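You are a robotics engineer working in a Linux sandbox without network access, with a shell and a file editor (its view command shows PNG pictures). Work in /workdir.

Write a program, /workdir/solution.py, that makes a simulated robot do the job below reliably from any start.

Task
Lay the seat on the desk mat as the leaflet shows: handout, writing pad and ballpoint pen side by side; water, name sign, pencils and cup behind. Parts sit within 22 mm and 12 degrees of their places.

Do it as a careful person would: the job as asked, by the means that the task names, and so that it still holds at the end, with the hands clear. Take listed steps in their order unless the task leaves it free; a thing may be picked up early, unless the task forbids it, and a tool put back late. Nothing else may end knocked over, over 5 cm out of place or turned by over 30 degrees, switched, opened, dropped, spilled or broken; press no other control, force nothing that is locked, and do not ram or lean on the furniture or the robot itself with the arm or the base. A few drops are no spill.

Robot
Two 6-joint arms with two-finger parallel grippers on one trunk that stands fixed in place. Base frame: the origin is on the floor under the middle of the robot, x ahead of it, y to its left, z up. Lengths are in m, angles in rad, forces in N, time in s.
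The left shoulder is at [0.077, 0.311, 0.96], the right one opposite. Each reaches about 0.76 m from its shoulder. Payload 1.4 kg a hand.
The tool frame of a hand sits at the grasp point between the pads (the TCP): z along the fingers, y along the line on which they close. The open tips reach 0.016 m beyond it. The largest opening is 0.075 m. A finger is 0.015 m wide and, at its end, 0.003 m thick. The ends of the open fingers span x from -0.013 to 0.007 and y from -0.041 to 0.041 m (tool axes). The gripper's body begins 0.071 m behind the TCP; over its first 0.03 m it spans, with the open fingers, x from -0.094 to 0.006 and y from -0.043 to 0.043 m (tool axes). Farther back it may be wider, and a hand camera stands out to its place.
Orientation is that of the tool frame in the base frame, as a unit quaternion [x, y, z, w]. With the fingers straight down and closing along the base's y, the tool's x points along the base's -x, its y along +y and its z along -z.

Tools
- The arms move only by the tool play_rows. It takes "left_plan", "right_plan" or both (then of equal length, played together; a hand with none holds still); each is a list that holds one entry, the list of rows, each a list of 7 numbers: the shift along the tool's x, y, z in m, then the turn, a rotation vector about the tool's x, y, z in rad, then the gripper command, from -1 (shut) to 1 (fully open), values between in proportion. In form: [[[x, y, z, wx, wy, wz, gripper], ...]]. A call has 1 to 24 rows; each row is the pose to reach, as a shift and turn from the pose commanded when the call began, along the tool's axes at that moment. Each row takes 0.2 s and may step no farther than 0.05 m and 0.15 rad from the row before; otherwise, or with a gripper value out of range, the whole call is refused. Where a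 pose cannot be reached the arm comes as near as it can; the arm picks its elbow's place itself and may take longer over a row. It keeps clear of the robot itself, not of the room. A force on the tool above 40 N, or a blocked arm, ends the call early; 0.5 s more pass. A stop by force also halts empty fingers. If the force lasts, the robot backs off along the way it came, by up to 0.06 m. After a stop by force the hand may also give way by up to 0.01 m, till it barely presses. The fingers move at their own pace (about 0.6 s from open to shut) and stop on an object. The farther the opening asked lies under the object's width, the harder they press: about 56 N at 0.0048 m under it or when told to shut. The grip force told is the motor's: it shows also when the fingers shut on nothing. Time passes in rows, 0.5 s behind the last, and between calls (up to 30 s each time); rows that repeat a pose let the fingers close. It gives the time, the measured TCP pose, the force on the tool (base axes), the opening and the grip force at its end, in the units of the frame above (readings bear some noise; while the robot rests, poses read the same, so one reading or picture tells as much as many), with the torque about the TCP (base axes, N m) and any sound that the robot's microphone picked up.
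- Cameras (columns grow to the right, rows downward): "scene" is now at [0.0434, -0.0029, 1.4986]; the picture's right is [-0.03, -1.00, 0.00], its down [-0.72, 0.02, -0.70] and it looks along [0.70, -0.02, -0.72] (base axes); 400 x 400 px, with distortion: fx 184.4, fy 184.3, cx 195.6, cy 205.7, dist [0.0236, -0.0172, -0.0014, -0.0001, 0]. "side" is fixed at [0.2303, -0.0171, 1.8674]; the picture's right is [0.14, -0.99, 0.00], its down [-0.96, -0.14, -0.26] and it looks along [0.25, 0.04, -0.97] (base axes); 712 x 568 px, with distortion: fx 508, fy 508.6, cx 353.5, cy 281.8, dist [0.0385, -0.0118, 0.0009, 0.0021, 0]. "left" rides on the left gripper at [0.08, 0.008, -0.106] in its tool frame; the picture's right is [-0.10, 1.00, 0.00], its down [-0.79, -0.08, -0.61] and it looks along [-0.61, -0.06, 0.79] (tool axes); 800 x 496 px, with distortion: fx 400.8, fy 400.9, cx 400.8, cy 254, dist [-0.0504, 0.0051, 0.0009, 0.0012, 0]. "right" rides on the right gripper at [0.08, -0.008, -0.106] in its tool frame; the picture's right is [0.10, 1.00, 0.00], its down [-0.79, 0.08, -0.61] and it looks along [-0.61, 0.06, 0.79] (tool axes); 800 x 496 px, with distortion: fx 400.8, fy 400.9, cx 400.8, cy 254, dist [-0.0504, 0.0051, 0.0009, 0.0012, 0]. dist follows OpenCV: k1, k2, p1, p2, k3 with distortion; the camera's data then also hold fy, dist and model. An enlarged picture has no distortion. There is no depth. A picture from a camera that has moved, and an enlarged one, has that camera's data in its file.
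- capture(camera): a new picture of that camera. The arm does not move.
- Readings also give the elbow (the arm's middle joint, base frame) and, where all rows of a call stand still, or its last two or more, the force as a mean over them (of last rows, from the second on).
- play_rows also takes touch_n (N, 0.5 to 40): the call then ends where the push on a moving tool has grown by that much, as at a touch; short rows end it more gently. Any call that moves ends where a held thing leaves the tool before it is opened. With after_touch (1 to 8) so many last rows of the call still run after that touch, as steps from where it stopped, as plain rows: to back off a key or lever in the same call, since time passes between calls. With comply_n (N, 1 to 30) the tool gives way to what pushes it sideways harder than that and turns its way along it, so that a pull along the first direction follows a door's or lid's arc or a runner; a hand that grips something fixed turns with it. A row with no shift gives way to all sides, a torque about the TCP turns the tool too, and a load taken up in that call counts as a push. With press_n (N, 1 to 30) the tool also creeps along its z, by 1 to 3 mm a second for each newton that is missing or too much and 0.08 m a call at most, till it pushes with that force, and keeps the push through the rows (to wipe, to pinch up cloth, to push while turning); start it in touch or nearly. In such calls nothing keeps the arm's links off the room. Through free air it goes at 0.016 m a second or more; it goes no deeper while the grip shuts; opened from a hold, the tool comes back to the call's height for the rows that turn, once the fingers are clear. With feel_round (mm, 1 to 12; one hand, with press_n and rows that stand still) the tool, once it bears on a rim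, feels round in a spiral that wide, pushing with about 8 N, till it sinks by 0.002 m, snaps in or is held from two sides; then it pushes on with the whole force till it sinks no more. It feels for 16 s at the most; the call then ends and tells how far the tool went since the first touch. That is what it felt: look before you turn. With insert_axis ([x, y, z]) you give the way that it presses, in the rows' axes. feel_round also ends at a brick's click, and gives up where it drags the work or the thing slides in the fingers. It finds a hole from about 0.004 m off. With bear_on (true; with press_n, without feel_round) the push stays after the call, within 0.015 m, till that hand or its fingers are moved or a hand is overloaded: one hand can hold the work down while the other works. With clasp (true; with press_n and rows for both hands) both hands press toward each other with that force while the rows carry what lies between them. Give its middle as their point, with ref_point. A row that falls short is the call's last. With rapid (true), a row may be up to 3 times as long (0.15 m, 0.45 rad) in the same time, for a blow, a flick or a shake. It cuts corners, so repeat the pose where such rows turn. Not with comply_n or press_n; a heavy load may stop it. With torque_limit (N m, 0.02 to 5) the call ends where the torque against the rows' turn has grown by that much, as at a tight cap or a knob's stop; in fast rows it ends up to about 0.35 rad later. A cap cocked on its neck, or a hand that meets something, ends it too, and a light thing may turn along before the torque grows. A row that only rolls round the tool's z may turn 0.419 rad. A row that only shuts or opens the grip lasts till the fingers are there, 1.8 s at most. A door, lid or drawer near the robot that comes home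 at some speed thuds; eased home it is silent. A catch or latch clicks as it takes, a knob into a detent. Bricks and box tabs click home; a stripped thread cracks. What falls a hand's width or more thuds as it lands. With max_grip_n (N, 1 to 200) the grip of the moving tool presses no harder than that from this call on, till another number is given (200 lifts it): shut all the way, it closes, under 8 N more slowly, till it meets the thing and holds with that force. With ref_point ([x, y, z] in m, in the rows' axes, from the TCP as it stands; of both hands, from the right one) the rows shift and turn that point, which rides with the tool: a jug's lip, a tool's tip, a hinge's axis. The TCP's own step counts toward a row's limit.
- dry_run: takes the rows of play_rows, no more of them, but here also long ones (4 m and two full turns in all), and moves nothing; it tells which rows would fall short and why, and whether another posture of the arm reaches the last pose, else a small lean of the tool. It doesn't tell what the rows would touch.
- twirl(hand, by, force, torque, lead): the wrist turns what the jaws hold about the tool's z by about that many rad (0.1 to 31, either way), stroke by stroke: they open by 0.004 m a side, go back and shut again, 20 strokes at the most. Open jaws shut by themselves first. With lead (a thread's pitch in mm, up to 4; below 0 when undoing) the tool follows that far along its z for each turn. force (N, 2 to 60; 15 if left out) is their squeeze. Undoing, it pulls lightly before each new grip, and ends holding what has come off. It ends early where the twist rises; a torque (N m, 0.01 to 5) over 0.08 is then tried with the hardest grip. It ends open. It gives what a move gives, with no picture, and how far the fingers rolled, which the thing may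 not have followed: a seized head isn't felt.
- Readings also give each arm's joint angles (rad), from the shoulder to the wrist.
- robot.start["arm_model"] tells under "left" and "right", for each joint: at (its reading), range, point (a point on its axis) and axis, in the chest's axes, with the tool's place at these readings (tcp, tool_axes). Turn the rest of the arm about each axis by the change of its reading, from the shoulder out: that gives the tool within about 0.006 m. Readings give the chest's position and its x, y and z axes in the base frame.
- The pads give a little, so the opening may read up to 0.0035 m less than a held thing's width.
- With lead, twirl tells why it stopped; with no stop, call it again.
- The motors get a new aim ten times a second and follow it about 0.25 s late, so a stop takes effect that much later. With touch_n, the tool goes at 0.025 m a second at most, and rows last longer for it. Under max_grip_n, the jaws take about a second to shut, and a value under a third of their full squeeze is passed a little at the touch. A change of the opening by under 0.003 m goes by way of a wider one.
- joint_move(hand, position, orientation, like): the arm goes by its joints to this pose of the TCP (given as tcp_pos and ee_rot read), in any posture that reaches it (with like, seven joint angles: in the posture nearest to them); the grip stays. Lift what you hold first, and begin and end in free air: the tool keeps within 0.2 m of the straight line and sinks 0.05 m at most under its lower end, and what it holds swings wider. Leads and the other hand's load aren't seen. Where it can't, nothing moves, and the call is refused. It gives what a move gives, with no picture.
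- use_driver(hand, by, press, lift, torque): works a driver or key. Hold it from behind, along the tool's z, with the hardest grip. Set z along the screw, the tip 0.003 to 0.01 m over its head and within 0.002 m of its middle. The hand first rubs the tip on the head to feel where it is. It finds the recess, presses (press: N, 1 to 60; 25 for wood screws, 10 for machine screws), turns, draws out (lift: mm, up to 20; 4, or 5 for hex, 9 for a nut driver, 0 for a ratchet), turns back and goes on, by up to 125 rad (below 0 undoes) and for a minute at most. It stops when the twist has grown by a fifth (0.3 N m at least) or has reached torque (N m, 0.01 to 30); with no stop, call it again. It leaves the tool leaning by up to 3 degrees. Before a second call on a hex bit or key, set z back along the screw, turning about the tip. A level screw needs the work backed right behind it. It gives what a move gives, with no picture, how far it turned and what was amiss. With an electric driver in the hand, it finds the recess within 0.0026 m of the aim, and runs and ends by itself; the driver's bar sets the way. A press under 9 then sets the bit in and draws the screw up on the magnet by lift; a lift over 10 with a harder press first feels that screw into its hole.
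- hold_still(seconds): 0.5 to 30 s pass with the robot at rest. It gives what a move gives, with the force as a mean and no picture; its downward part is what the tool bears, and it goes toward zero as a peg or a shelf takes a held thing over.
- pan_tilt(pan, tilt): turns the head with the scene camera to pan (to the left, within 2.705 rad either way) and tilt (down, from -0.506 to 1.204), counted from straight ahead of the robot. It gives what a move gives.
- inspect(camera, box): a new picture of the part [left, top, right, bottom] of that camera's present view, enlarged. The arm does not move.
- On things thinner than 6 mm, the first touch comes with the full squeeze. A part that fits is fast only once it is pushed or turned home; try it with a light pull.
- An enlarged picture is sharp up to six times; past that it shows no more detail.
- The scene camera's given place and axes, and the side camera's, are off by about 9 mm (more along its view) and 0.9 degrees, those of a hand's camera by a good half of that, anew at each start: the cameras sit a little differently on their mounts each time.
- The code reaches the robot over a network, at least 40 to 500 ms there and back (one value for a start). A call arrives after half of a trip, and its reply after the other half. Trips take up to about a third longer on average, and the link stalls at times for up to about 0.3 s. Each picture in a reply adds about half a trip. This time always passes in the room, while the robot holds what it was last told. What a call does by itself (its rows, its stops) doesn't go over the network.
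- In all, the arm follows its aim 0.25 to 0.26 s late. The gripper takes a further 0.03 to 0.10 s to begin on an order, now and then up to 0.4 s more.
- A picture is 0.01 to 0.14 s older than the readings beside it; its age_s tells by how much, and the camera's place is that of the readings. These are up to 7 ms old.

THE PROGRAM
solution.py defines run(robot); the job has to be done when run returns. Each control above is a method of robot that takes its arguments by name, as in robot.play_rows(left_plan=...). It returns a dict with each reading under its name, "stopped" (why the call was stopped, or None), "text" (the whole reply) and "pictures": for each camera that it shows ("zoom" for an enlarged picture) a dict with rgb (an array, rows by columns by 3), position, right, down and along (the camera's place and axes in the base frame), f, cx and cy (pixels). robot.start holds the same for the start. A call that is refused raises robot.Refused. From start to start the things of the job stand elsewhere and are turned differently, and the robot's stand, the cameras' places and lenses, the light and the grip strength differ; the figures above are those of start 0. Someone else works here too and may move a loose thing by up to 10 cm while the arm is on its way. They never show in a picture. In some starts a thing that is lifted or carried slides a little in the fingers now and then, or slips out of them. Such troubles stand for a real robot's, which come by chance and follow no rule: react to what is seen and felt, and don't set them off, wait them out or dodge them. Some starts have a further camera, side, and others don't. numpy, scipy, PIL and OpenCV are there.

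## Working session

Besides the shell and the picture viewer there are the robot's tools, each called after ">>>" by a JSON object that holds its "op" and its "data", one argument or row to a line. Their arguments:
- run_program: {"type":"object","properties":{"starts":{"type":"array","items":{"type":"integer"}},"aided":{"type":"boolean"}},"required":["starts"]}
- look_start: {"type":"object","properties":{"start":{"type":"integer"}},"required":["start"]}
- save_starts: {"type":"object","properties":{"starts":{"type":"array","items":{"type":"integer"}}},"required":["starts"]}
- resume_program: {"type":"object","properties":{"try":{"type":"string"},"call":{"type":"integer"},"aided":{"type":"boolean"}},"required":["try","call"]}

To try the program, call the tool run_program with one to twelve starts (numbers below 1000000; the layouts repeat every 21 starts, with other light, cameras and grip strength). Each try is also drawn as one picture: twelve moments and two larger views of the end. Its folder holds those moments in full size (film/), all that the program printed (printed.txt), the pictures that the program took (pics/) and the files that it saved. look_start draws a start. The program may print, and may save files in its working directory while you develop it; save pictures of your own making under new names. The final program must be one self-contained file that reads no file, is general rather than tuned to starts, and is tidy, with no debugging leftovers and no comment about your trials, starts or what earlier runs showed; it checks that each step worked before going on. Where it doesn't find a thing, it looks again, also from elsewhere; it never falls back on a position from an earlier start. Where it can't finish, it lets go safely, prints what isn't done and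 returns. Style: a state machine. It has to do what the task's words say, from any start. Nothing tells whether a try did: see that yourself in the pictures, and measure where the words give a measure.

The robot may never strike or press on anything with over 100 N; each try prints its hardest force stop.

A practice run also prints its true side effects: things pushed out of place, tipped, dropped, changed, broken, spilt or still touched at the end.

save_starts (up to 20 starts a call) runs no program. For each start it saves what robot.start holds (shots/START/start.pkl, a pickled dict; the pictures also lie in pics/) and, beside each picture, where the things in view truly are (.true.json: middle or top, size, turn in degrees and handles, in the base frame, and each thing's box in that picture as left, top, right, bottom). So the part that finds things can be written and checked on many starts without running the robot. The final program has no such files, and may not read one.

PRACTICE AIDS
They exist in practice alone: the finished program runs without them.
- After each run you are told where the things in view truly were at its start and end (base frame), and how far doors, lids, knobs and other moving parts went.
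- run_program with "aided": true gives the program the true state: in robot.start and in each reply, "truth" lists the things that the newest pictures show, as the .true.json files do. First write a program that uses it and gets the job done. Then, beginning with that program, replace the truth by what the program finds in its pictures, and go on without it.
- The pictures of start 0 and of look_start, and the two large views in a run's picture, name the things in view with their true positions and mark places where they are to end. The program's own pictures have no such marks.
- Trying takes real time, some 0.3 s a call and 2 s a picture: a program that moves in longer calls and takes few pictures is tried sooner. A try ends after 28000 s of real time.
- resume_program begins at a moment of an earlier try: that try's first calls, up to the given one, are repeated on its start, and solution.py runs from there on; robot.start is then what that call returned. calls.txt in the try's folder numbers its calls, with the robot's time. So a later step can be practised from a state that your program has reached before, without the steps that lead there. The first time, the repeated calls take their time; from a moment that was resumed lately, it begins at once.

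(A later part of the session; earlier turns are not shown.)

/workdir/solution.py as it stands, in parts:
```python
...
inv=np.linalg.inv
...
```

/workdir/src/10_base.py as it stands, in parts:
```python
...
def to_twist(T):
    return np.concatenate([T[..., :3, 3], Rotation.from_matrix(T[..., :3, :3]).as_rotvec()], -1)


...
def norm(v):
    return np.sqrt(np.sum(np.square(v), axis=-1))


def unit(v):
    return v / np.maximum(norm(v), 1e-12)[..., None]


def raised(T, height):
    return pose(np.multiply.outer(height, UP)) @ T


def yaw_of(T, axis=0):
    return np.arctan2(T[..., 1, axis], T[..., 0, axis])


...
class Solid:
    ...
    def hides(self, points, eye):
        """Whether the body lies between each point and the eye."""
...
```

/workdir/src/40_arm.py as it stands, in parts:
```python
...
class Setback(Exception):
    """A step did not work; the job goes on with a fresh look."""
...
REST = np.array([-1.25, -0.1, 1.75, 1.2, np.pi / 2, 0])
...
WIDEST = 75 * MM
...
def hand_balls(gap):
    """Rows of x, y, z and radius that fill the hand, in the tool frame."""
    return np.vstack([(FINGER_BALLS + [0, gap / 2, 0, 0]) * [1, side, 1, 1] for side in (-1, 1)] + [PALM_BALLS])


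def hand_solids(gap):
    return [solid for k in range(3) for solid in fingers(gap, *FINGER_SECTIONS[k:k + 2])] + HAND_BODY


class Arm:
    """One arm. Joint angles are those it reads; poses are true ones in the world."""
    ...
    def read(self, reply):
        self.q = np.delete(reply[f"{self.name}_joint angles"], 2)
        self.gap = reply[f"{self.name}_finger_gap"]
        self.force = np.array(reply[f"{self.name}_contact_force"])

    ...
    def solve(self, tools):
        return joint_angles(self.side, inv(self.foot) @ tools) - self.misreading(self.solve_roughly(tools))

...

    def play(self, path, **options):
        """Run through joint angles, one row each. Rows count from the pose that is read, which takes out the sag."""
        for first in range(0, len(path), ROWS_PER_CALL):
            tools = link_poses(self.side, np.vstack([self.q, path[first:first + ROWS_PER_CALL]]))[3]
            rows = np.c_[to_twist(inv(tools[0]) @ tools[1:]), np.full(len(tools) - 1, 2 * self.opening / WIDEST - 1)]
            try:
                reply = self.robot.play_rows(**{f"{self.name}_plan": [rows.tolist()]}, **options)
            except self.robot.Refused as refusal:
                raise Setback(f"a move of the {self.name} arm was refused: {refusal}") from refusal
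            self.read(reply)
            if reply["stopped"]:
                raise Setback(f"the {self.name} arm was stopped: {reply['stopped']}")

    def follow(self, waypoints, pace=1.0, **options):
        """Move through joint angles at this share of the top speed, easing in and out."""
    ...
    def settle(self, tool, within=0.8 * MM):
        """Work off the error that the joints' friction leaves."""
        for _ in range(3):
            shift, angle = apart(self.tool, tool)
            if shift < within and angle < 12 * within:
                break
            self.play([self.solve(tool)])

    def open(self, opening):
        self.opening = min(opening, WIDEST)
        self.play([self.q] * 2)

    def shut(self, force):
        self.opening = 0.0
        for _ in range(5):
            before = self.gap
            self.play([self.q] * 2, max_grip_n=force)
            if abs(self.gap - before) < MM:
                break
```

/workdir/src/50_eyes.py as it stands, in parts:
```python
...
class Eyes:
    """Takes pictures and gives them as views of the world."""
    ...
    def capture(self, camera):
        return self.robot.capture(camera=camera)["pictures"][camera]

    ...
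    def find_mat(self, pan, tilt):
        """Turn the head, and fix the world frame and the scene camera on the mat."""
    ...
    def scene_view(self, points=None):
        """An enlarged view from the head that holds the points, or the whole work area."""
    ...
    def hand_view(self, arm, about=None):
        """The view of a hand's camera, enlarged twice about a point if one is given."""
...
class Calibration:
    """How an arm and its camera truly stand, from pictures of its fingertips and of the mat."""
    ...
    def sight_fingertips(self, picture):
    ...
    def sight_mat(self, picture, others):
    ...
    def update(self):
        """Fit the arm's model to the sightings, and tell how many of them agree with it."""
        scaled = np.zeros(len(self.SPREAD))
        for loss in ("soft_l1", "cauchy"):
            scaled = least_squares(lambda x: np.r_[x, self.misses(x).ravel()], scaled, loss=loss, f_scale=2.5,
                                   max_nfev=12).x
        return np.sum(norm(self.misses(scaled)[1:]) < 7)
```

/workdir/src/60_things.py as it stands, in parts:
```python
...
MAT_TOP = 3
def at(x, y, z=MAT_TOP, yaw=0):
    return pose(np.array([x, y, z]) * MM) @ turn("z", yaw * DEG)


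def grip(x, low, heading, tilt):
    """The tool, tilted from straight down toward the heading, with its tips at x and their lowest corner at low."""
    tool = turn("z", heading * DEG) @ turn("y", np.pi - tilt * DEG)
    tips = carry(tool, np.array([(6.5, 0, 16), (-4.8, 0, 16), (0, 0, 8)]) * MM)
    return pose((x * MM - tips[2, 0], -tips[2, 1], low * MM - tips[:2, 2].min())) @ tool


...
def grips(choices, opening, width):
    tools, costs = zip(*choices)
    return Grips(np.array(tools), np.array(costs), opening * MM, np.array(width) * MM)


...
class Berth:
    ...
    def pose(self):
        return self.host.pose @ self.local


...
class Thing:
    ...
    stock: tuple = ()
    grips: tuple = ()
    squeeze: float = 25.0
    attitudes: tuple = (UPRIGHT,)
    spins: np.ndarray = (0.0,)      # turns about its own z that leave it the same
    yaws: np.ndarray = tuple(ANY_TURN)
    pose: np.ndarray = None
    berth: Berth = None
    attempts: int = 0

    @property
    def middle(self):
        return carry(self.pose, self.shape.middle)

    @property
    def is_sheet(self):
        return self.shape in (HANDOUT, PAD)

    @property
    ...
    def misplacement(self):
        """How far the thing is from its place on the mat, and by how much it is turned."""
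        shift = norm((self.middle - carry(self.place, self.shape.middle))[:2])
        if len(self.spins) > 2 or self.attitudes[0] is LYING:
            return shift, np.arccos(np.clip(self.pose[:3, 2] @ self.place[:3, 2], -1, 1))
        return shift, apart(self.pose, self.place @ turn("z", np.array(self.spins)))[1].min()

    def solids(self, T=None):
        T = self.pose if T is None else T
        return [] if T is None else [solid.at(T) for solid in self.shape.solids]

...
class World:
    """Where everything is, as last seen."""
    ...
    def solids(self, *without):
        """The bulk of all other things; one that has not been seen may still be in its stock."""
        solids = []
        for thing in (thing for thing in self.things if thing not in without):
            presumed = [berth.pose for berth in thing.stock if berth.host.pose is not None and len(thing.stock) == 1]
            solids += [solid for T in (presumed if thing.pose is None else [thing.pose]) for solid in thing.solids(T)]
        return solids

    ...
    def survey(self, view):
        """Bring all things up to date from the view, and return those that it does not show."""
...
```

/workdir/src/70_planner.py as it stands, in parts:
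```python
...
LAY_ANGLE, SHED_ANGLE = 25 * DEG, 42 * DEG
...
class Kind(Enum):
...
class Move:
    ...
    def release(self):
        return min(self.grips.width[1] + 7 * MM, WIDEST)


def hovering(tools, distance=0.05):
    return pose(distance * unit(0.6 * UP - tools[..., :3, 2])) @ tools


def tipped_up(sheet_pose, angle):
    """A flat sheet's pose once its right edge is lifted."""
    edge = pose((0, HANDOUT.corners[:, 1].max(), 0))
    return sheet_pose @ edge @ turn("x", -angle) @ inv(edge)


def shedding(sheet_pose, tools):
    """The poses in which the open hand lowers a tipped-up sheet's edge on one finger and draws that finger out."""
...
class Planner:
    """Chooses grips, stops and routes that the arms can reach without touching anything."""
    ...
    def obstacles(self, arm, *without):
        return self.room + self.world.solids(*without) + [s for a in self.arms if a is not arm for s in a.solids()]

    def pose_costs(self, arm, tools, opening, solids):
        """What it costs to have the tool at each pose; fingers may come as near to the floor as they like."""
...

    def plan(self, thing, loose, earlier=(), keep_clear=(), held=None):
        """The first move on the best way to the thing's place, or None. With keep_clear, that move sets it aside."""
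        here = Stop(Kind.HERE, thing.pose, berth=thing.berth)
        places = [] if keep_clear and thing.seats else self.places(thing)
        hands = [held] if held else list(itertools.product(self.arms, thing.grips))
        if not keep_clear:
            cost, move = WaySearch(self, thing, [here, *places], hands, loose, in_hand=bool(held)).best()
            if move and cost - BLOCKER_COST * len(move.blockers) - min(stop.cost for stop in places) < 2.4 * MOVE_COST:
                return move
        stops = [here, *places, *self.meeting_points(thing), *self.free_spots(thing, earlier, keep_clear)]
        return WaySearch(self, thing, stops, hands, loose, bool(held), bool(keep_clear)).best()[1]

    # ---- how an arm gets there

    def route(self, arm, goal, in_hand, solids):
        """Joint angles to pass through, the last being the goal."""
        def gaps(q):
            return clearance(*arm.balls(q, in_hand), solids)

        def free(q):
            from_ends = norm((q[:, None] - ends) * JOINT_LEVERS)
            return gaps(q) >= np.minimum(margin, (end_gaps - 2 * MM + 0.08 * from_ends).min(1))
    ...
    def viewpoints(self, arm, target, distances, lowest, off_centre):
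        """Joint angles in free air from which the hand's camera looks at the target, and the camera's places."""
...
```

View /workdir/pics/a.png

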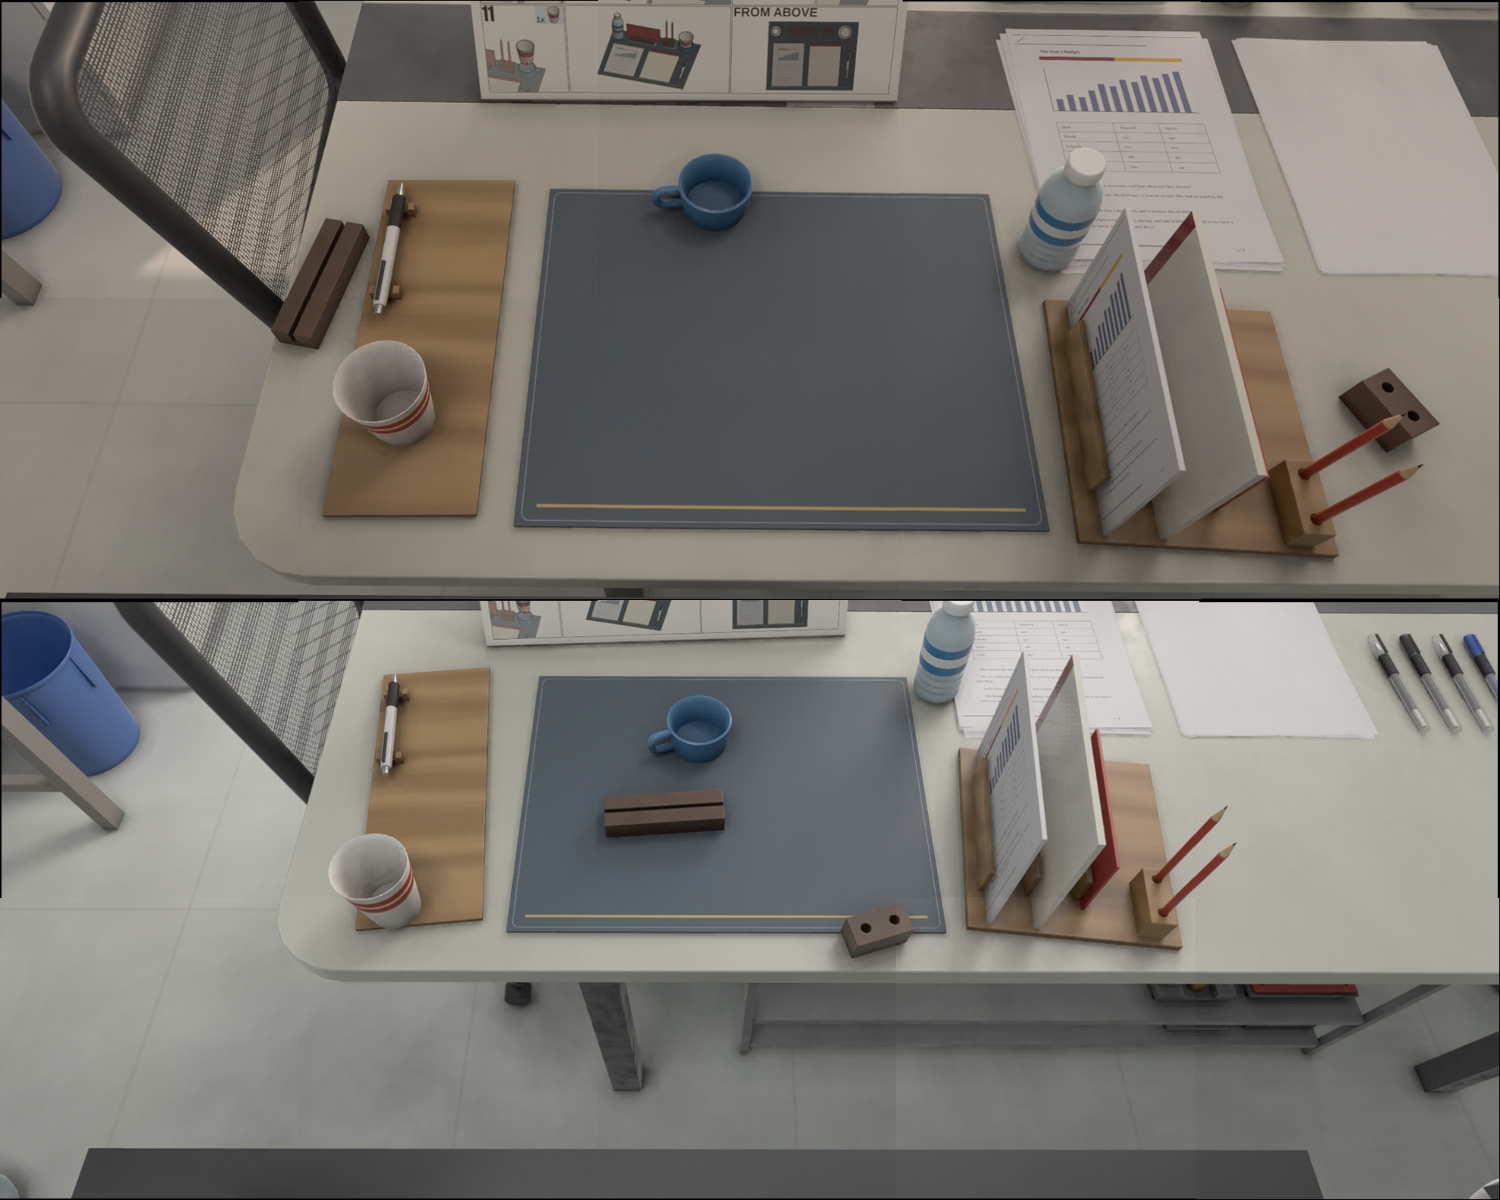

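```bash
cd /workdir && cat > src/80_job.py <<'E'
# ---------------------------------------------------------------- the job

HEAD_POSES = [(0.0, 1.05), (0.12, 0.95), (-0.12, 1.15)]
WELL_PLACED = (15 * MM, 7 * DEG)
MOST_ATTEMPTS = 8


class State(Enum):
    SET_UP = auto()
    CALIBRATE = auto()
    LOOK = auto()
    CHOOSE = auto()
    PICK = auto()
    CARRY = auto()
    SET_DOWN = auto()
    LAY = auto()
    INSERT = auto()
    HAND_OVER = auto()
    PUSH = auto()
    WITHDRAW = auto()
    RECOVER = auto()
    DONE = auto()


def tour(postures, start, count):
    """So many postures that differ as much as can be, each followed by the nearest."""
    chosen = [0]
    while len(chosen) < count:
        chosen.append(norm(postures[:, None] - postures[chosen]).min(1).argmax())
    while chosen:
        start = postures[chosen.pop(np.abs(postures[chosen] - start).max(1).argmin())]
        yield start


class Job:
    """The state machine: each state is a method that returns the next one."""

    def __init__(self, robot):
        self.arms = [Arm(robot, name) for name in ("left", "right")]
        self.eyes, self.world = Eyes(robot, self.arms), World()
        self.planner = self.move = None
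        self.unseen, self.given_up, self.held = [], [], []

    def run(self):
        state = State.SET_UP
        while state is not State.DONE:
            try:
                state = getattr(self, state.name.lower())()
            except Setback as setback:
                print(f"{state.name}: {setback}")
                state = State.DONE if state in (State.SET_UP, State.RECOVER) else State.RECOVER
        undone = [part.name for part in self.world.parts if not self.is_laid(part)]
        print(f"Not done: {', '.join(undone)}." if undone else "The seat is laid.")

    # ---- what the states share

    def is_laid(self, part):
        if part.pose is None or part in self.unseen:
            return False
        if part.seats:
            return part.berth in part.seats
        return part.berth is None and bool(np.all(np.less(part.misplacement(), WELL_PLACED)))

    def travel(self, arm, goal):
        """Take the arm, with what it holds, to these joint angles."""
        balls, carried = hand_balls(max(arm.opening, arm.gap)), []
        for move in (move for move in self.held if move.arm is arm):
            carried.append(move.thing)
            balls = np.vstack([balls, np.insert(carry(inv(move.hold), move.thing.shape.cloud), 3, 0, axis=1)])
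        if np.abs(goal - arm.q).max() > 0.02:
            arm.follow(self.planner.route(arm, goal, balls, self.planner.obstacles(arm, *carried)), 0.7 if carried else 1)

    def sight(self, thing, view):
        """Fit the thing in a view whose camera may be some millimetres off."""
        frame = pose(thing.middle, view.camera[:3, :3])
        return fit_shape(thing.shape, thing.pose, [view], self.world.solids(thing), frame,
                         (7 * MM, 7 * MM, 0, 0, 0, 0), np.repeat([1 * MM, 0.006], 3))

    def let_go(self, move):
        move.arm.open(move.release)
        self.held.remove(move)
        move.arm.move(hovering(move.arm.tool))

    # ---- the states

    def set_up(self):
        for arm in self.arms:
            arm.follow([REST])
        if not any(self.eyes.find_mat(pan, tilt) for pan, tilt in HEAD_POSES):
            raise Setback("the desk mat is not in sight")
        self.planner = Planner(self.world, self.arms, self.eyes.stand)
        self.unseen = self.world.survey(self.eyes.scene_view())
        return State.CALIBRATE

    def calibrate(self):
        for arm in self.arms:
            calibration, fingertips = Calibration(arm), self.eyes.capture(arm.name)
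            arm.opening = 0.0
            postures, _ = self.planner.viewpoints(arm, np.zeros(3), (0.3, 0.48), 0.19, 10 * DEG)
            for q in tour(postures, arm.q, 9):
                self.travel(arm, q)
                arm.rest()
                calibration.sight_mat(self.eyes.capture(arm.name), self.world.solids())
                if fingertips and calibration.sightings:
                    calibration.sight_fingertips(fingertips)
                    fingertips = None
            calibration.update()
            self.travel(arm, REST)
        return State.LOOK

    def look(self):
        self.unseen = self.world.survey(self.eyes.scene_view())
        return State.CHOOSE

    def choose(self):
        to_do = [part for part in self.world.parts if not self.is_laid(part) and part not in self.given_up]
        if not to_do:
            return State.DONE
        thing, keep_clear = to_do[0], []
        if thing.shape is FOOT and thing not in self.unseen and thing.set_down and thing.misplacement()[0] < 0.05:
            if len(to_do) == 1 or to_do[1].shape is not PLATE:
                self.move = thing
                thing.attempts += 1
                if thing.attempts > MOST_ATTEMPTS:
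                    self.given_up.append(thing)
                return State.PUSH
            to_do.pop(0)
            thing = to_do[0]
        first = thing
        loose = [part for part in to_do if not part.berth and part not in self.unseen]
        thing.attempts += 1
        move = None if thing in self.unseen or thing.attempts > MOST_ATTEMPTS else self.planner.plan(thing, loose)
        while move and move.blockers:
            loose = [part for part in loose if part is not move.thing]
            keep_clear += move.room_needed()
            thing = move.blockers[0]
            move = self.planner.plan(thing, loose, to_do[:to_do.index(thing)], keep_clear)
        if not move:
            print(f"No way to lay the {first.name}.")
            self.given_up.append(first)
            return State.CHOOSE
        self.move = move
        return State.PICK

    def pick(self):
        move = self.move
        arm, thing = move.arm, move.thing
        arm.opening = move.grips.opening
        self.travel(arm, arm.solve(hovering(thing.pose @ move.hold)))
        fit = self.sight(thing, self.eyes.hand_view(arm))
        if fit.edges < 0.5 and not thing.berth:
            raise Setback(f"the {thing.name} is no longer where it was")
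        tool = (fit.pose if fit.edges >= 0.5 else thing.pose) @ move.hold
        arm.move(hovering(tool, 0.025))
        arm.settle(hovering(tool, 0.025), 1.5 * MM)
        arm.move(tool, pace=0.25)
        arm.settle(tool, 1.5 * MM)
        arm.shut(thing.squeeze)
        if not move.is_gripped():
            arm.open(move.grips.opening)
            arm.move(hovering(tool))
            raise Setback(f"the fingers missed the {thing.name}")
        for giver in list(self.held):
            self.let_go(giver)
            self.travel(giver.arm, REST)
        self.held.append(move)
        arm.move(raised(tool, move.start.lift))
        thing.berth = None
        return State.CARRY

    def carry(self):
        move = self.move
        arm, thing = move.arm, move.thing
        lift = 0 if move.end.kind is Kind.AIR else move.end.lift
        self.travel(arm, arm.solve(raised(move.end.pose @ move.hold, lift)))
        if not move.is_gripped():
            raise Setback(f"the {thing.name} has left the fingers")
        view = self.eyes.hand_view(arm)
        thing.pose = arm.tool @ inv(move.hold)
        if thing.is_sheet or thing.shape is PLATE:
            view = self.eyes.scene_view(carry(thing.pose, thing.shape.cloud))
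        fit = fit_shape(thing.shape, thing.pose, [view], self.world.solids(thing), arm.tool,
                        (0.012, 0, 0.012, 0, 0.2, 0), (2 * MM, 0.3 * MM, 2 * MM, 0.005, 0.05, 0.005))
        if fit.quality > World.FOUND:
            thing.pose = fit.pose
            move.hold = inv(fit.pose) @ arm.tool
        if move.end.kind is Kind.AIR:
            return State.HAND_OVER
        return State.INSERT if move.end.berth else State.LAY if thing.is_sheet else State.SET_DOWN

    def set_down(self):
        move = self.move
        tool = move.end.pose @ move.hold
        move.arm.move(raised(tool, 8 * MM))
        move.arm.move(raised(tool, -0.5 * MM), pace=0.1)
        move.thing.pose, move.thing.berth = move.end.pose, move.end.berth
        move.thing.set_down = move.end.kind is Kind.PLACE
        self.let_go(move)
        return State.WITHDRAW

    def lay(self):
        move = self.move
        arm, tool = move.arm, move.end.pose @ move.hold
        arm.move(raised(tool, 8 * MM))
        arm.move(raised(tool, -MM), pace=0.1)
        arm.open(WIDEST, rows=8)
        self.held.remove(move)
        move.thing.pose = tipped_up(move.end.pose, -LAY_ANGLE)
        for T in shedding(move.end.pose, tool):
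            arm.move(T, pace=0.2)
        arm.move(raised(arm.tool, 0.04))
        return State.WITHDRAW

    def insert(self):
        move = self.move
        arm, thing, seat = move.arm, move.thing, move.end.berth
        aim = raised(move.end.pose, seat.depth + 5 * MM)
        watchers = []
        if thing.shape is PENCIL:
            watcher = next(other for other in self.arms if other is not arm)
            mouth = aim[:3, 3]
            postures, eyes = self.planner.viewpoints(watcher, mouth, (0.2, 0.35), 0.03, 10 * DEG)
            free = ~np.any([solid.hides(eyes, mouth) for solid in self.planner.obstacles(watcher, thing)], 0)
            own = unit((carry(arm.tool, arm.mount[:3, 3]) - mouth) * [1, 1, 0])
            merit = np.abs(np.cross(unit(eyes - mouth), own)[:, 2]) - norm(eyes - mouth) + 2 * free
            self.travel(watcher, postures[merit.argmax()])
            watchers.append(watcher)
        for _ in range(5):
            arm.move(aim @ inv(thing.pose) @ arm.tool, pace=0.2)
            thing.pose = aim
            views = [self.eyes.hand_view(arm), self.eyes.scene_view(carry(aim, thing.shape.cloud))]
            views += [self.eyes.hand_view(watcher, aim[:3, 3]) for watcher in watchers]
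            fits = [self.sight(seat.host, view) for view in views]
            for view, fit in zip(views, fits):
                view.camera = seat.host.pose @ inv(fit.pose) @ view.camera
            views = [view for view, fit in zip(views, fits) if fit.quality > World.FOUND]
            if not views:
                raise Setback(f"the {seat.host.name} is no longer where it was")
            fit = fit_shape(thing.shape, aim, views, self.world.solids(thing), aim, (5 * MM, 5 * MM, 5 * MM, 0, 0, 0),
                            np.repeat([2 * MM, 0.02], 3))
            thing.pose = fit.pose
            miss = to_twist(inv(aim) @ fit.pose)
            if np.all(np.abs(miss[:2]) < np.maximum(0.3 * np.array(seat.play[:2]), 0.6 * MM)):
                break
        arm.move(raised(arm.tool, move.end.pose[2, 3] + 1.5 * MM - thing.pose[2, 3]), pace=0.08)
        thing.pose, thing.berth = move.end.pose, seat
        self.let_go(move)
        return State.WITHDRAW

    def hand_over(self):
        giver = self.move
        self.move = self.planner.plan(giver.thing, [], arms=[arm for arm in self.arms if arm is not giver.arm])
        if not self.move:
            raise Setback(f"the other hand cannot take the {giver.thing.name}")
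        return State.PICK

    def push(self):
        thing = self.move
        arm, start, end = self.planner.squaring_push(thing)
        arm.opening = WIDEST
        self.travel(arm, arm.solve(hovering(start)))
        arm.move(start)
        arm.move(end, pace=0.1)
        arm.move(start, hovering(start))
        for part in self.world.parts:
            if part.berth and part.berth.host is thing:
                part.pose = thing.place @ inv(thing.pose) @ part.pose
        thing.pose = thing.place
        return State.WITHDRAW

    def withdraw(self):
        for arm in self.arms:
            self.travel(arm, REST)
        return State.LOOK

    def recover(self):
        for arm in self.arms:
            arm.rest()
        self.held = [move for move in self.held if move.is_gripped()]
        if self.held:
            self.move = self.held[0]
            self.move.thing.attempts += 1
            return State.CARRY if self.move.thing.attempts < MOST_ATTEMPTS else State.DONE
        return State.WITHDRAW


def run(robot):
    Job(robot).run()
E
python - <<'E'
import re
def sub(f,a,b):
    s=open(f).read(); assert s.count(a)==1,(f,a,s.count(a)); open(f,'w').write(s.replace(a,b))
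sub('src/40_arm.py','''    def open(self, opening):
        self.opening = min(opening, WIDEST)
        self.play([self.q] * 2)
''','''    def rest(self):
        self.read(self.robot.hold_still(seconds=0.5))

    def open(self, opening, rows=3):
        self.opening = min(opening, WIDEST)
        self.play([self.q] * rows, np.linspace(self.gap, self.opening, rows + 1)[1:])
''')
sub('src/40_arm.py','def play(self, path, **options):','def play(self, path, openings=None, **options):')
sub('src/40_arm.py','''            rows = np.c_[to_twist(inv(tools[0]) @ tools[1:]), np.full(len(tools) - 1, 2 * self.opening / WIDEST - 1)]
''','''            jaws = np.clip(2 * (self.opening if openings is None else openings) / WIDEST - 1, -1, 1)
            rows = np.insert(to_twist(inv(tools[0]) @ tools[1:]), 6, jaws, axis=1)
''')
sub('src/60_things.py','''    attempts: int = 0
''','''    attempts: int = 0
    set_down: bool = False
''')
sub('src/70_planner.py','''        return min(self.grips.width[1] + 7 * MM, WIDEST)

''','''        return min(self.grips.width[1] + 7 * MM, WIDEST)

    def is_gripped(self):
        return self.arm.opening == 0 and self.grips.width[0] < self.arm.gap < self.grips.width[1]

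    def room_needed(self):
        tools = [hovering(stop.pose @ self.hold, distance) for stop in (self.start, self.end) for distance in (0, 0.05)]
        return (self.thing.solids(self.end.pose) + self.thing.solids(self.thing.final_pose)
                + [solid.at(tool) for tool in tools for solid in hand_solids(WIDEST)])

''')
sub('src/70_planner.py','keep_clear=(), held=None):','keep_clear=(), held=None, arms=None):')
sub('src/70_planner.py','list(itertools.product(self.arms, thing.grips))','list(itertools.product(arms or self.arms, thing.grips))')
sub('src/70_planner.py','''    # ---- how an arm gets there
''','''    def squaring_push(self, foot):
        """The arm, and the first and last pose in which both its open fingertips push the foot square into its place."""
        riders = [part for part in self.world.parts if part.berth and part.berth.host is foot]
        slant = abs(np.tan(yaw_of(foot.pose) - yaw_of(foot.place)))
        half = FOOT.corners[:, 1].max()
        choices = []
        for arm, short, heading, tilt in itertools.product(self.arms, (0, 4, 8), (0, -3, 3), range(36, 53, 2)):
            tool = grip(-7, MAT_TOP + 5, heading, tilt)
            end = pose((foot.place[0, 3] - half - short * MM, foot.pose[1, 3], 0)) @ tool
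            start = pose((foot.pose[0, 3] - half - 0.045 * slant - 8 * MM, foot.pose[1, 3], 0)) @ tool
            cost = self.pose_costs(arm, np.array([hovering(start), start]), WIDEST, self.obstacles(arm)).max()
            cost += self.pose_costs(arm, end[None], WIDEST, self.obstacles(arm, foot, *riders))[0]
            choices.append((cost + short / 4 + abs(heading) / 2, arm, start, end))
        cost, *push = min(choices, key=lambda choice: choice[0])
        if not np.isfinite(cost):
            raise Setback(f"no hand can push the {foot.name}")
        return push

    # ---- how an arm gets there
''')
E
cat > dev/debug.py <<'E'
# ---- development only
import pickle as _pickle, time as _time, traceback as _tb
np.set_printoptions(suppress=True, linewidth=200, precision=1)
class _Recorder:
    def __init__(s, robot):
        s.r, s.Refused, s.start, s.log, s.t = robot, robot.Refused, robot.start, [], 0
        s.keep('start', {}, robot.start)
    def keep(s, name, kw, reply):
        if isinstance(reply, dict):
            s.t = reply.get('time', s.t)
            reply = dict(reply, pictures={k: {a: b for a, b in p.items() if a != 'rgb'} for k, p in reply.get('pictures', {}).items()})
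        s.log.append((name, kw, reply))
    def __getattr__(s, name):
        def call(**kw):
            try: reply = getattr(s.r, name)(**kw)
            except s.Refused as e:
                s.keep(name, kw, str(e)); raise
            s.keep(name, kw, reply); return reply
        return call
_R = [None]
def _mm(T): return (to_twist(T) * [1e3, 1e3, 1e3, 57.3, 57.3, 57.3]).round(1)
def _desc(T): return f'h{np.degrees(np.arctan2(-T[0,1],T[1,1])):.0f}t{np.degrees(np.arccos(-T[2,2])):.0f}'
def _wrap(state):
    name = state.name.lower(); f = getattr(Job, name)
    def g(self):
        m = self.move; x = ''
        if name == 'pick': x = f'{m.thing.name} {m.arm.name} {_desc(m.start.pose@m.hold)}>{_desc(m.end.pose@m.hold)} {m.end.kind.name} {(m.start.pose[:3,3]*1e3).round()}>{(m.end.pose[:3,3]*1e3).round()}'
        if name == 'choose': x = ' '.join('unseen:' + t.name for t in self.unseen)
        if x or name not in ('look', 'choose', 'withdraw'): print(f'#{len(_R[0].log)} t{_R[0].t:.0f} {name} {x}')
        return f(self)
    setattr(Job, name, g)
for _s in State:
    if _s is not State.DONE: _wrap(_s)
_fit_shape = fit_shape
_SHAPES = {id(v): k for k, v in list(globals().items()) if isinstance(v, Shape)}
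_HOOK = [None]
def fit_shape(shape, T, views, others, frame, search, sigma):
    fit = _fit_shape(shape, T, views, others, frame, search, sigma)
    who = _tb.extract_stack(limit=2)[0].name
    if who not in ('fit', 'locate_camera'):
        print(f'   #{len(_R[0].log)} {who} {_SHAPES.get(id(shape))} {fit.edges:.2f}/{fit.colour:.2f}/{fit.seen:.2f}', _mm(inv(frame) @ fit.pose @ inv(T) @ frame))
        if _HOOK[0]: _HOOK[0](who, shape, T, views, others, frame, search, sigma, fit)
    return fit
_update = Calibration.update
def _u(self):
    n = _update(self)
    if _tb.extract_stack(limit=2)[0].name == 'calibrate': print('   agree', n, 'of', len(self.sightings), self.arm.offset * 1e3)
    return n
Calibration.update = _u
def run(robot):
    _R[0] = _Recorder(robot); _R.append(Job(_R[0]))
    try: _R[1].run()
    except Exception: print(_tb.format_exc())
    finally:
        if not hasattr(robot, 'replay'): _pickle.dump(_R[0].log, open('record.pkl', 'wb'))
E
cat > dev/build.sh <<'E'
#!/bin/sh
# usage: dev/build.sh [final]
cd /workdir
python - "$@" <<'P'
import glob,sys
parts=[open(f).read().strip('\n') for f in sorted(glob.glob('src/*.py'))]
if 'final' not in sys.argv: parts+=[open(f).read() for f in ['dev/debug.py']+sys.argv[1:]]
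open('solution.py','w').write('\n\n\n'.join(parts)+'\n'); compile(open('solution.py').read(),'solution.py','exec')
P
E
cat > dev/ed.py <<'E'
import glob
def sub(f,a,b):
    f=glob.glob(f'/workdir/src/{f}*')[0] if '/' not in f else '/workdir/'+f
    s=open(f).read(); assert s.count(a)==1,(f,a,s.count(a)); open(f,'w').write(s.replace(a,b))
def cut(f,a,b,new):
    """replace from the start of a up to (not including) b"""
    f=glob.glob(f'/workdir/src/{f}*')[0] if '/' not in f else '/workdir/'+f
    s=open(f).read(); assert s.count(a)==1,(f,a,s.count(a)); i=s.index(a); j=s.index(b,i+1) if b else len(s); open(f,'w').write(s[:i]+new+s[j:])
E
chmod +x dev/build.sh; dev/build.sh; head -30 runs/007_start4/calls.txt | cut -c1-200
```

```text
1 0.9 s joint_move
2 1.9 s joint_move
3 4.9 s play_rows
4 7.7 s play_rows
5 9.2 s pan_tilt
6 9.4 s capture
7 9.9 s inspect
8 10.3 s inspect
9 10.7 s inspect
10 11.1 s inspect
11 11.5 s inspect
12 11.9 s inspect
13 12.4 s inspect
14 12.8 s inspect
15 13.3 s inspect
16 13.7 s inspect
17 15.2 s play_rows
18 15.6 s capture
19 17.5 s play_rows
20 17.8 s capture
21 22.3 s play_rows
22 23.6 s hold_still
23 23.9 s capture
24 26.0 s play_rows
25 27.4 s hold_still
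26 27.6 s capture
27 29.8 s play_rows
28 31.0 s hold_still
29 31.3 s capture
30 33.8 s play_rows
```

>>> {"op": "run_program", "data": {
  "starts": [4,15],
  "aided": true
}}

```text
start 4: the program ran to its end; ended at 641 s after 430 calls; force stops 0; side effects: seat pencil is still touched; picture: runs/008_start4/film.png
truly, at the start (base frame, m): handout booklet middle [0.34, -0.328, 0.832], turned 87.0 degrees; blank writing pad middle [0.337, -0.375, 0.832], turned 96.0 degrees; ballpoint pen middle [0.491, 0.269, 0.77], turned 91.0 degrees; sign foot middle [0.457, 0.325, 0.761], turned -11.0 degrees; name plate middle [0.335, -0.42, 0.798], turned -3.0 degrees; sealed water bottle middle [0.506, -0.324, 0.818], turned -15.0 degrees; pencil block middle [0.341, -0.579, 0.767], turned 25.0 degrees; pencil middle [0.24, -0.475, 0.831], turned -93.0 degrees; pencil middle [0.276, -0.477, 0.831], turned -93.0 degrees; cup holder middle [0.55, -0.009, 0.771], turned 97.0 degrees; guest cup middle [0.328, 0.233, 0.793], turned 171.0 degrees; serving board middle [0.412, 0.227, 0.758], turned -89.0 degrees; paper sorter middle [0.336, -0.41, 0.771], turned -93.0 degrees
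truly, at the end (base frame, m): handout booklet middle [0.365, 0.039, 0.755], turned -90.0 degrees; blank writing pad middle [0.366, -0.135, 0.756], turned -90.0 degrees; ballpoint pen middle [0.369, -0.248, 0.76], turned 90.0 degrees; sign foot middle [0.524, -0.023, 0.764], turned 87.0 degrees; name plate middle [0.524, -0.023, 0.801], turned 87.0 degrees; sealed water bottle middle [0.525, 0.101, 0.82], turned 33.0 degrees; pencil block middle [0.528, -0.144, 0.77], turned -90.0 degrees; pencil middle [0.528, -0.158, 0.832], turned -90.0 degrees; pencil middle [0.529, -0.127, 0.881], turned -150.0 degrees; cup holder middle [0.386, -0.684, 0.768], turned -89.0 degrees; guest cup middle [0.328, 0.233, 0.793], turned 171.0 degrees; desk mat middle [0.405, -0.075, 0.751], turned -90.0 degrees; seat leaflet middle [0.778, 0.004, 0.883], turned -89.0 degrees; chart handout middle [0.635, -0.436, 0.75], its own corners [[0.481, -0.339, 0.75], [0.492, -0.549, 0.75], [0.789, -0.533, 0.75], [0.778, -0.323, 0.75]], 100% lying open; chart handout middle [0.641, -0.438, 0.752], its own corners [[0.489, -0.338, 0.752], [0.496, -0.548, 0.752], [0.793, -0.538, 0.752], [0.786, -0.328, 0.752]], 100% lying open; chart handout middle [0.644, -0.44, 0.752], its own corners [[0.495, -0.335, 0.752], [0.495, -0.545, 0.753], [0.792, -0.545, 0.752], [0.792, -0.335, 0.753]], 100% lying open
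truly, parts that move: head chair seat turns from 0 (shut) to 90 (open) degrees: 0 at the start, 0 to 0 on the way, 0 at the end
8 [ 9.6 -0.1  5.2  0.4 -2.1 -0.2]
#293 t440 insert 
   #297 sight FOOT 0.93/0.88/0.26 [ 0.1 -1.7 -0.1 -0.   0.2 -0.1]
   #297 sight FOOT 1.00/0.77/0.63 [-0.  -0.4  0.3  0.1  0.   0.1]
   #297 insert PLATE 0.98/0.87/0.89 [ 1.6 -1.2 -0.9 -0.1 -0.1  0.1]
   #301 sight FOOT 0.90/0.88/0.38 [-0.4  3.1  0.5 -0.1  0.  -0.1]
   #301 sight FOOT 1.00/0.77/0.63 [-0.  -0.4  0.3  0.1  0.   0.1]
   #301 insert PLATE 1.00/0.88/0.89 [-0.1 -0.1 -0.9  0.5  0.2 -0.1]
#317 t460 pick bottle right h-0t41>h45t40 PLACE [ 103. -255.    0.]>[120. 177.   3.]
   #320 sight BOTTLE 0.83/0.92/0.72 [-1.5  2.6 -0.7  0.1  0.  -0. ]
#325 t480 carry 
   #329 carry BOTTLE 0.89/0.88/0.77 [ 1.4 -0.1 -2.   0.4  5.6 -0.3]
#329 t488 set_down 
#346 t501 pick pencil block right h26t14>h-90t15 PLACE [ -64. -504.   -0.]>[120. -70.   3.]
   #349 sight BLOCK 0.97/0.86/1.00 [-1.4 -3.3 -0.   0.1 -0.   0. ]
#354 t522 carry 
   #358 carry BLOCK 1.00/0.87/0.84 [ 2.1  0.2 -4.   0.   1.1  0.2]
#358 t531 set_down 
#375 t542 pick first pencil right h12t55>h14t55 PLACE [-164. -401.    8.]>[122. -84.   7.]
   #378 sight PENCIL 0.88/0.89/0.73 [-2.1 -3.4  0.2 -0.   0.  -0. ]
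#383 t564 carry 
   #387 carry PENCIL 0.97/0.78/0.48 [-2.2  0.1 -3.2 -0.1 -2.9  0.1]
#387 t573 insert 
   #395 sight BLOCK 1.00/0.90/0.53 [-0.1  1.5 -0.  -0.2  0.2 -0.2]
   #395 sight BLOCK 0.98/0.78/0.96 [ 0.2  0.2  0.3  0.1 -0.  -0.2]
   #395 sight BLOCK 0.97/0.71/0.67 [-1.6  3.1 -0.3  0.   0.1 -0.4]
   #395 insert PENCIL 0.87/0.81/0.53 [-3.7 -1.4  2.9  0.3  1.4  0.1]
   #401 sight BLOCK 1.00/0.90/0.56 [ 0.5  0.9 -0.3 -0.2  0.2 -0.2]
   #401 sight BLOCK 0.96/0.83/0.96 [ 0.2  0.2  0.3  0.1 -0.  -0.2]
   #401 sight BLOCK 0.94/0.67/0.68 [-2.5  2.4  0.3  0.2  0.1 -0.2]
   #401 insert PENCIL 0.92/0.83/0.67 [ 0.3 -0.2  1.  -0.   0.7  0.1]
#419 t610 pick second pencil right h12t55>h-45t55 PLACE [-128. -403.    8.]>[125. -55.   7.]
   #422 sight PENCIL 0.84/0.86/0.75 [-0.9 -0.1  0.2  0.   0.  -0.6]
#427 t631 carry 
   #431 carry PENCIL 1.00/0.75/0.53 [-5.   0.2 -0.3 -0.1 -3.3  0.1]
#431 t641 insert 
Traceback (most recent call last):
  File "solution.py", line 1842, in run
    try: _R[1].run()
         ~~~~~~~~~^^
  File "solution.py", line 1548, in run
    state = getattr(self, state.name.lower())()
  File "solution.py", line 1820, in g
    return f(self)
  File "solution.py", line 1726, in insert
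    self.travel(watcher, postures[merit.argmax()])
                                  ~~~~~~~~~~~~^^
ValueError: attempt to get argmax of an empty sequence

start 15: the program ran to its end; ended at 1416 s after 892 calls; force stops 0; side effects: none; picture: runs/008_start15/film.png
truly, at the start (base frame, m): handout booklet middle [0.341, -0.307, 0.832], turned 103.0 degrees; blank writing pad middle [0.345, -0.352, 0.832], turned 103.0 degrees; ballpoint pen middle [0.51, 0.346, 0.77], turned 89.0 degrees; sign foot middle [0.297, 0.129, 0.764], turned 59.0 degrees; name plate middle [0.348, -0.397, 0.798], turned 5.0 degrees; sealed water bottle middle [0.444, -0.156, 0.82], turned -161.0 degrees; pencil block middle [0.248, -0.16, 0.77], turned 9.0 degrees; pencil middle [0.262, -0.465, 0.831], turned -85.0 degrees; pencil middle [0.298, -0.462, 0.831], turned -85.0 degrees; cup holder middle [0.445, 0.236, 0.772], turned 36.0 degrees; guest cup middle [0.305, 0.308, 0.793], turned -91.0 degrees; paper sorter middle [0.347, -0.387, 0.771], turned -85.0 degrees; serving board middle [0.43, 0.306, 0.758], turned -91.0 degrees; desk mat middle [0.405, -0.025, 0.751], turned -90.0 degrees; chart handout middle [0.635, -0.386, 0.75], its own corners [[0.481, -0.289, 0.75], [0.492, -0.499, 0.75], [0.789, -0.483, 0.75], [0.778, -0.273, 0.75]], 100% lying open; chart handout middle [0.638, -0.393, 0.751], its own corners [[0.492, -0.284, 0.751], [0.487, -0.494, 0.751], [0.784, -0.502, 0.751], [0.789, -0.292, 0.751]], 100% lying open
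truly, at the end (base frame, m): handout booklet middle [0.367, 0.092, 0.755], turned -89.0 degrees; blank writing pad middle [0.366, -0.083, 0.756], turned -89.0 degrees; ballpoint pen middle [0.362, -0.196, 0.76], turned 90.0 degrees; sign foot middle [0.521, 0.032, 0.764], turned 88.0 degrees; name plate middle [0.521, 0.032, 0.801], turned 88.0 degrees; sealed water bottle middle [0.523, 0.15, 0.82], turned -131.0 degrees; pencil block middle [0.527, -0.092, 0.77], turned -90.0 degrees; pencil middle [0.587, -0.045, 0.756], turned 93.0 degrees; pencil middle [0.531, -0.102, 0.832], turned 27.0 degrees; cup holder middle [0.518, -0.193, 0.771], turned -88.0 degrees; guest cup middle [0.309, 0.306, 0.793], turned -91.0 degrees; paper sorter middle [0.347, -0.387, 0.771], turned -85.0 degrees
truly, parts that move: head chair seat turns from 0 (shut) to 90 (open) degrees: 0 at the start, 0 to 0 on the way, 0 at the end
nd pencil
#630 t1010 recover 
#645 t1019 pick second pencil right h91t15>h15t15 ASIDE [  54. -112.   13.]>[-211. -589.    4.]
   #649 sight PENCIL 0.29/0.91/0.15 [-0.3 -6.3  0.  -0.   0.  -0. ]
PICK: the second pencil is no longer where it was
#649 t1041 recover 
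#664 t1050 pick second pencil right h91t15>h-0t15 ASIDE [  54. -112.   13.]>[-213. -540.    4.]
   #667 sight PENCIL 0.33/0.88/0.14 [-0.3 -6.4  0.  -0.   0.  -0. ]
PICK: the second pencil is no longer where it was
#667 t1072 recover 
No way to lay the second pencil.
#682 t1081 pick cup holder right h79t51>h-45t45 PLACE [ 31. 256.   3.]>[ 108. -155.    3.]
   #686 sight HOLDER 0.75/0.75/1.00 [-2.7  2.2 -1.9 -0.2  0.1  0.1]
#692 t1112 carry 
   #696 carry HOLDER 0.95/0.82/0.96 [-0.7 -0.2 -3.8  0.1  1.2 -0.1]
#696 t1123 set_down 
#713 t1135 pick cup right h74t53>h17t55 PLACE [-96. 335.   5.]>[ 113. -154.    6.]
   #717 sight CUP 0.53/0.81/0.88 [-3.8  6.7  1.1  0.   0.   0.7]
PICK: the fingers missed the cup
#728 t1169 recover 
#744 t1180 pick cup right h74t52>h17t50 PLACE [-93. 334.   5.]>[ 112. -154.    6.]
   #748 sight CUP 0.54/0.61/0.75 [-3.7  0.   0.5 -0.1  0.   0.4]
PICK: the fingers missed the cup
#757 t1215 recover 
#773 t1225 pick cup right h74t52>h17t55 PLACE [-92. 333.   5.]>[ 114. -154.    6.]
   #777 sight CUP 0.48/0.79/0.89 [-3.1  6.6  1.5 -0.2  0.   0.7]
PICK: the cup is no longer where it was
#777 t1245 recover 
#793 t1256 pick cup right h74t53>h17t55 PLACE [-91. 333.   5.]>[ 114. -154.    6.]
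   #797 sight CUP 0.46/0.80/0.89 [-3.4  6.6  1.4 -0.   0.   0.6]
PICK: the cup is no longer where it was
#797 t1275 recover 
#813 t1286 pick cup right h74t53>h17t55 PLACE [-92. 333.   5.]>[ 113. -154.    6.]
   #817 sight CUP 0.46/0.80/0.88 [-3.4  6.5  1.  -0.1  0.   0.7]
PICK: the cup is no longer where it was
#817 t1305 recover 
#833 t1316 pick cup right h74t53>h17t55 PLACE [-92. 333.   5.]>[ 113. -154.    6.]
   #837 sight CUP 0.48/0.82/0.88 [-3.8  7.1  0.9  0.1  0.   0.7]
PICK: the cup is no longer where it was
#837 t1336 recover 
#853 t1347 pick cup right h74t53>h17t50 PLACE [-91. 333.   5.]>[ 112. -154.    6.]
   #857 sight CUP 0.49/0.80/0.88 [-3.1  6.8  1.4 -0.2  0.   0.7]
PICK: the cup is no longer where it was
#857 t1366 recover 
#873 t1377 pick cup right h74t52>h17t50 PLACE [-92. 333.   5.]>[ 112. -154.    6.]
   #877 sight CUP 0.44/0.80/0.88 [-3.8  6.3  1.4  0.   0.   0.6]
PICK: the cup is no longer where it was
#877 t1398 recover 
No way to lay the cup.
Not done: second pencil, cup.
```

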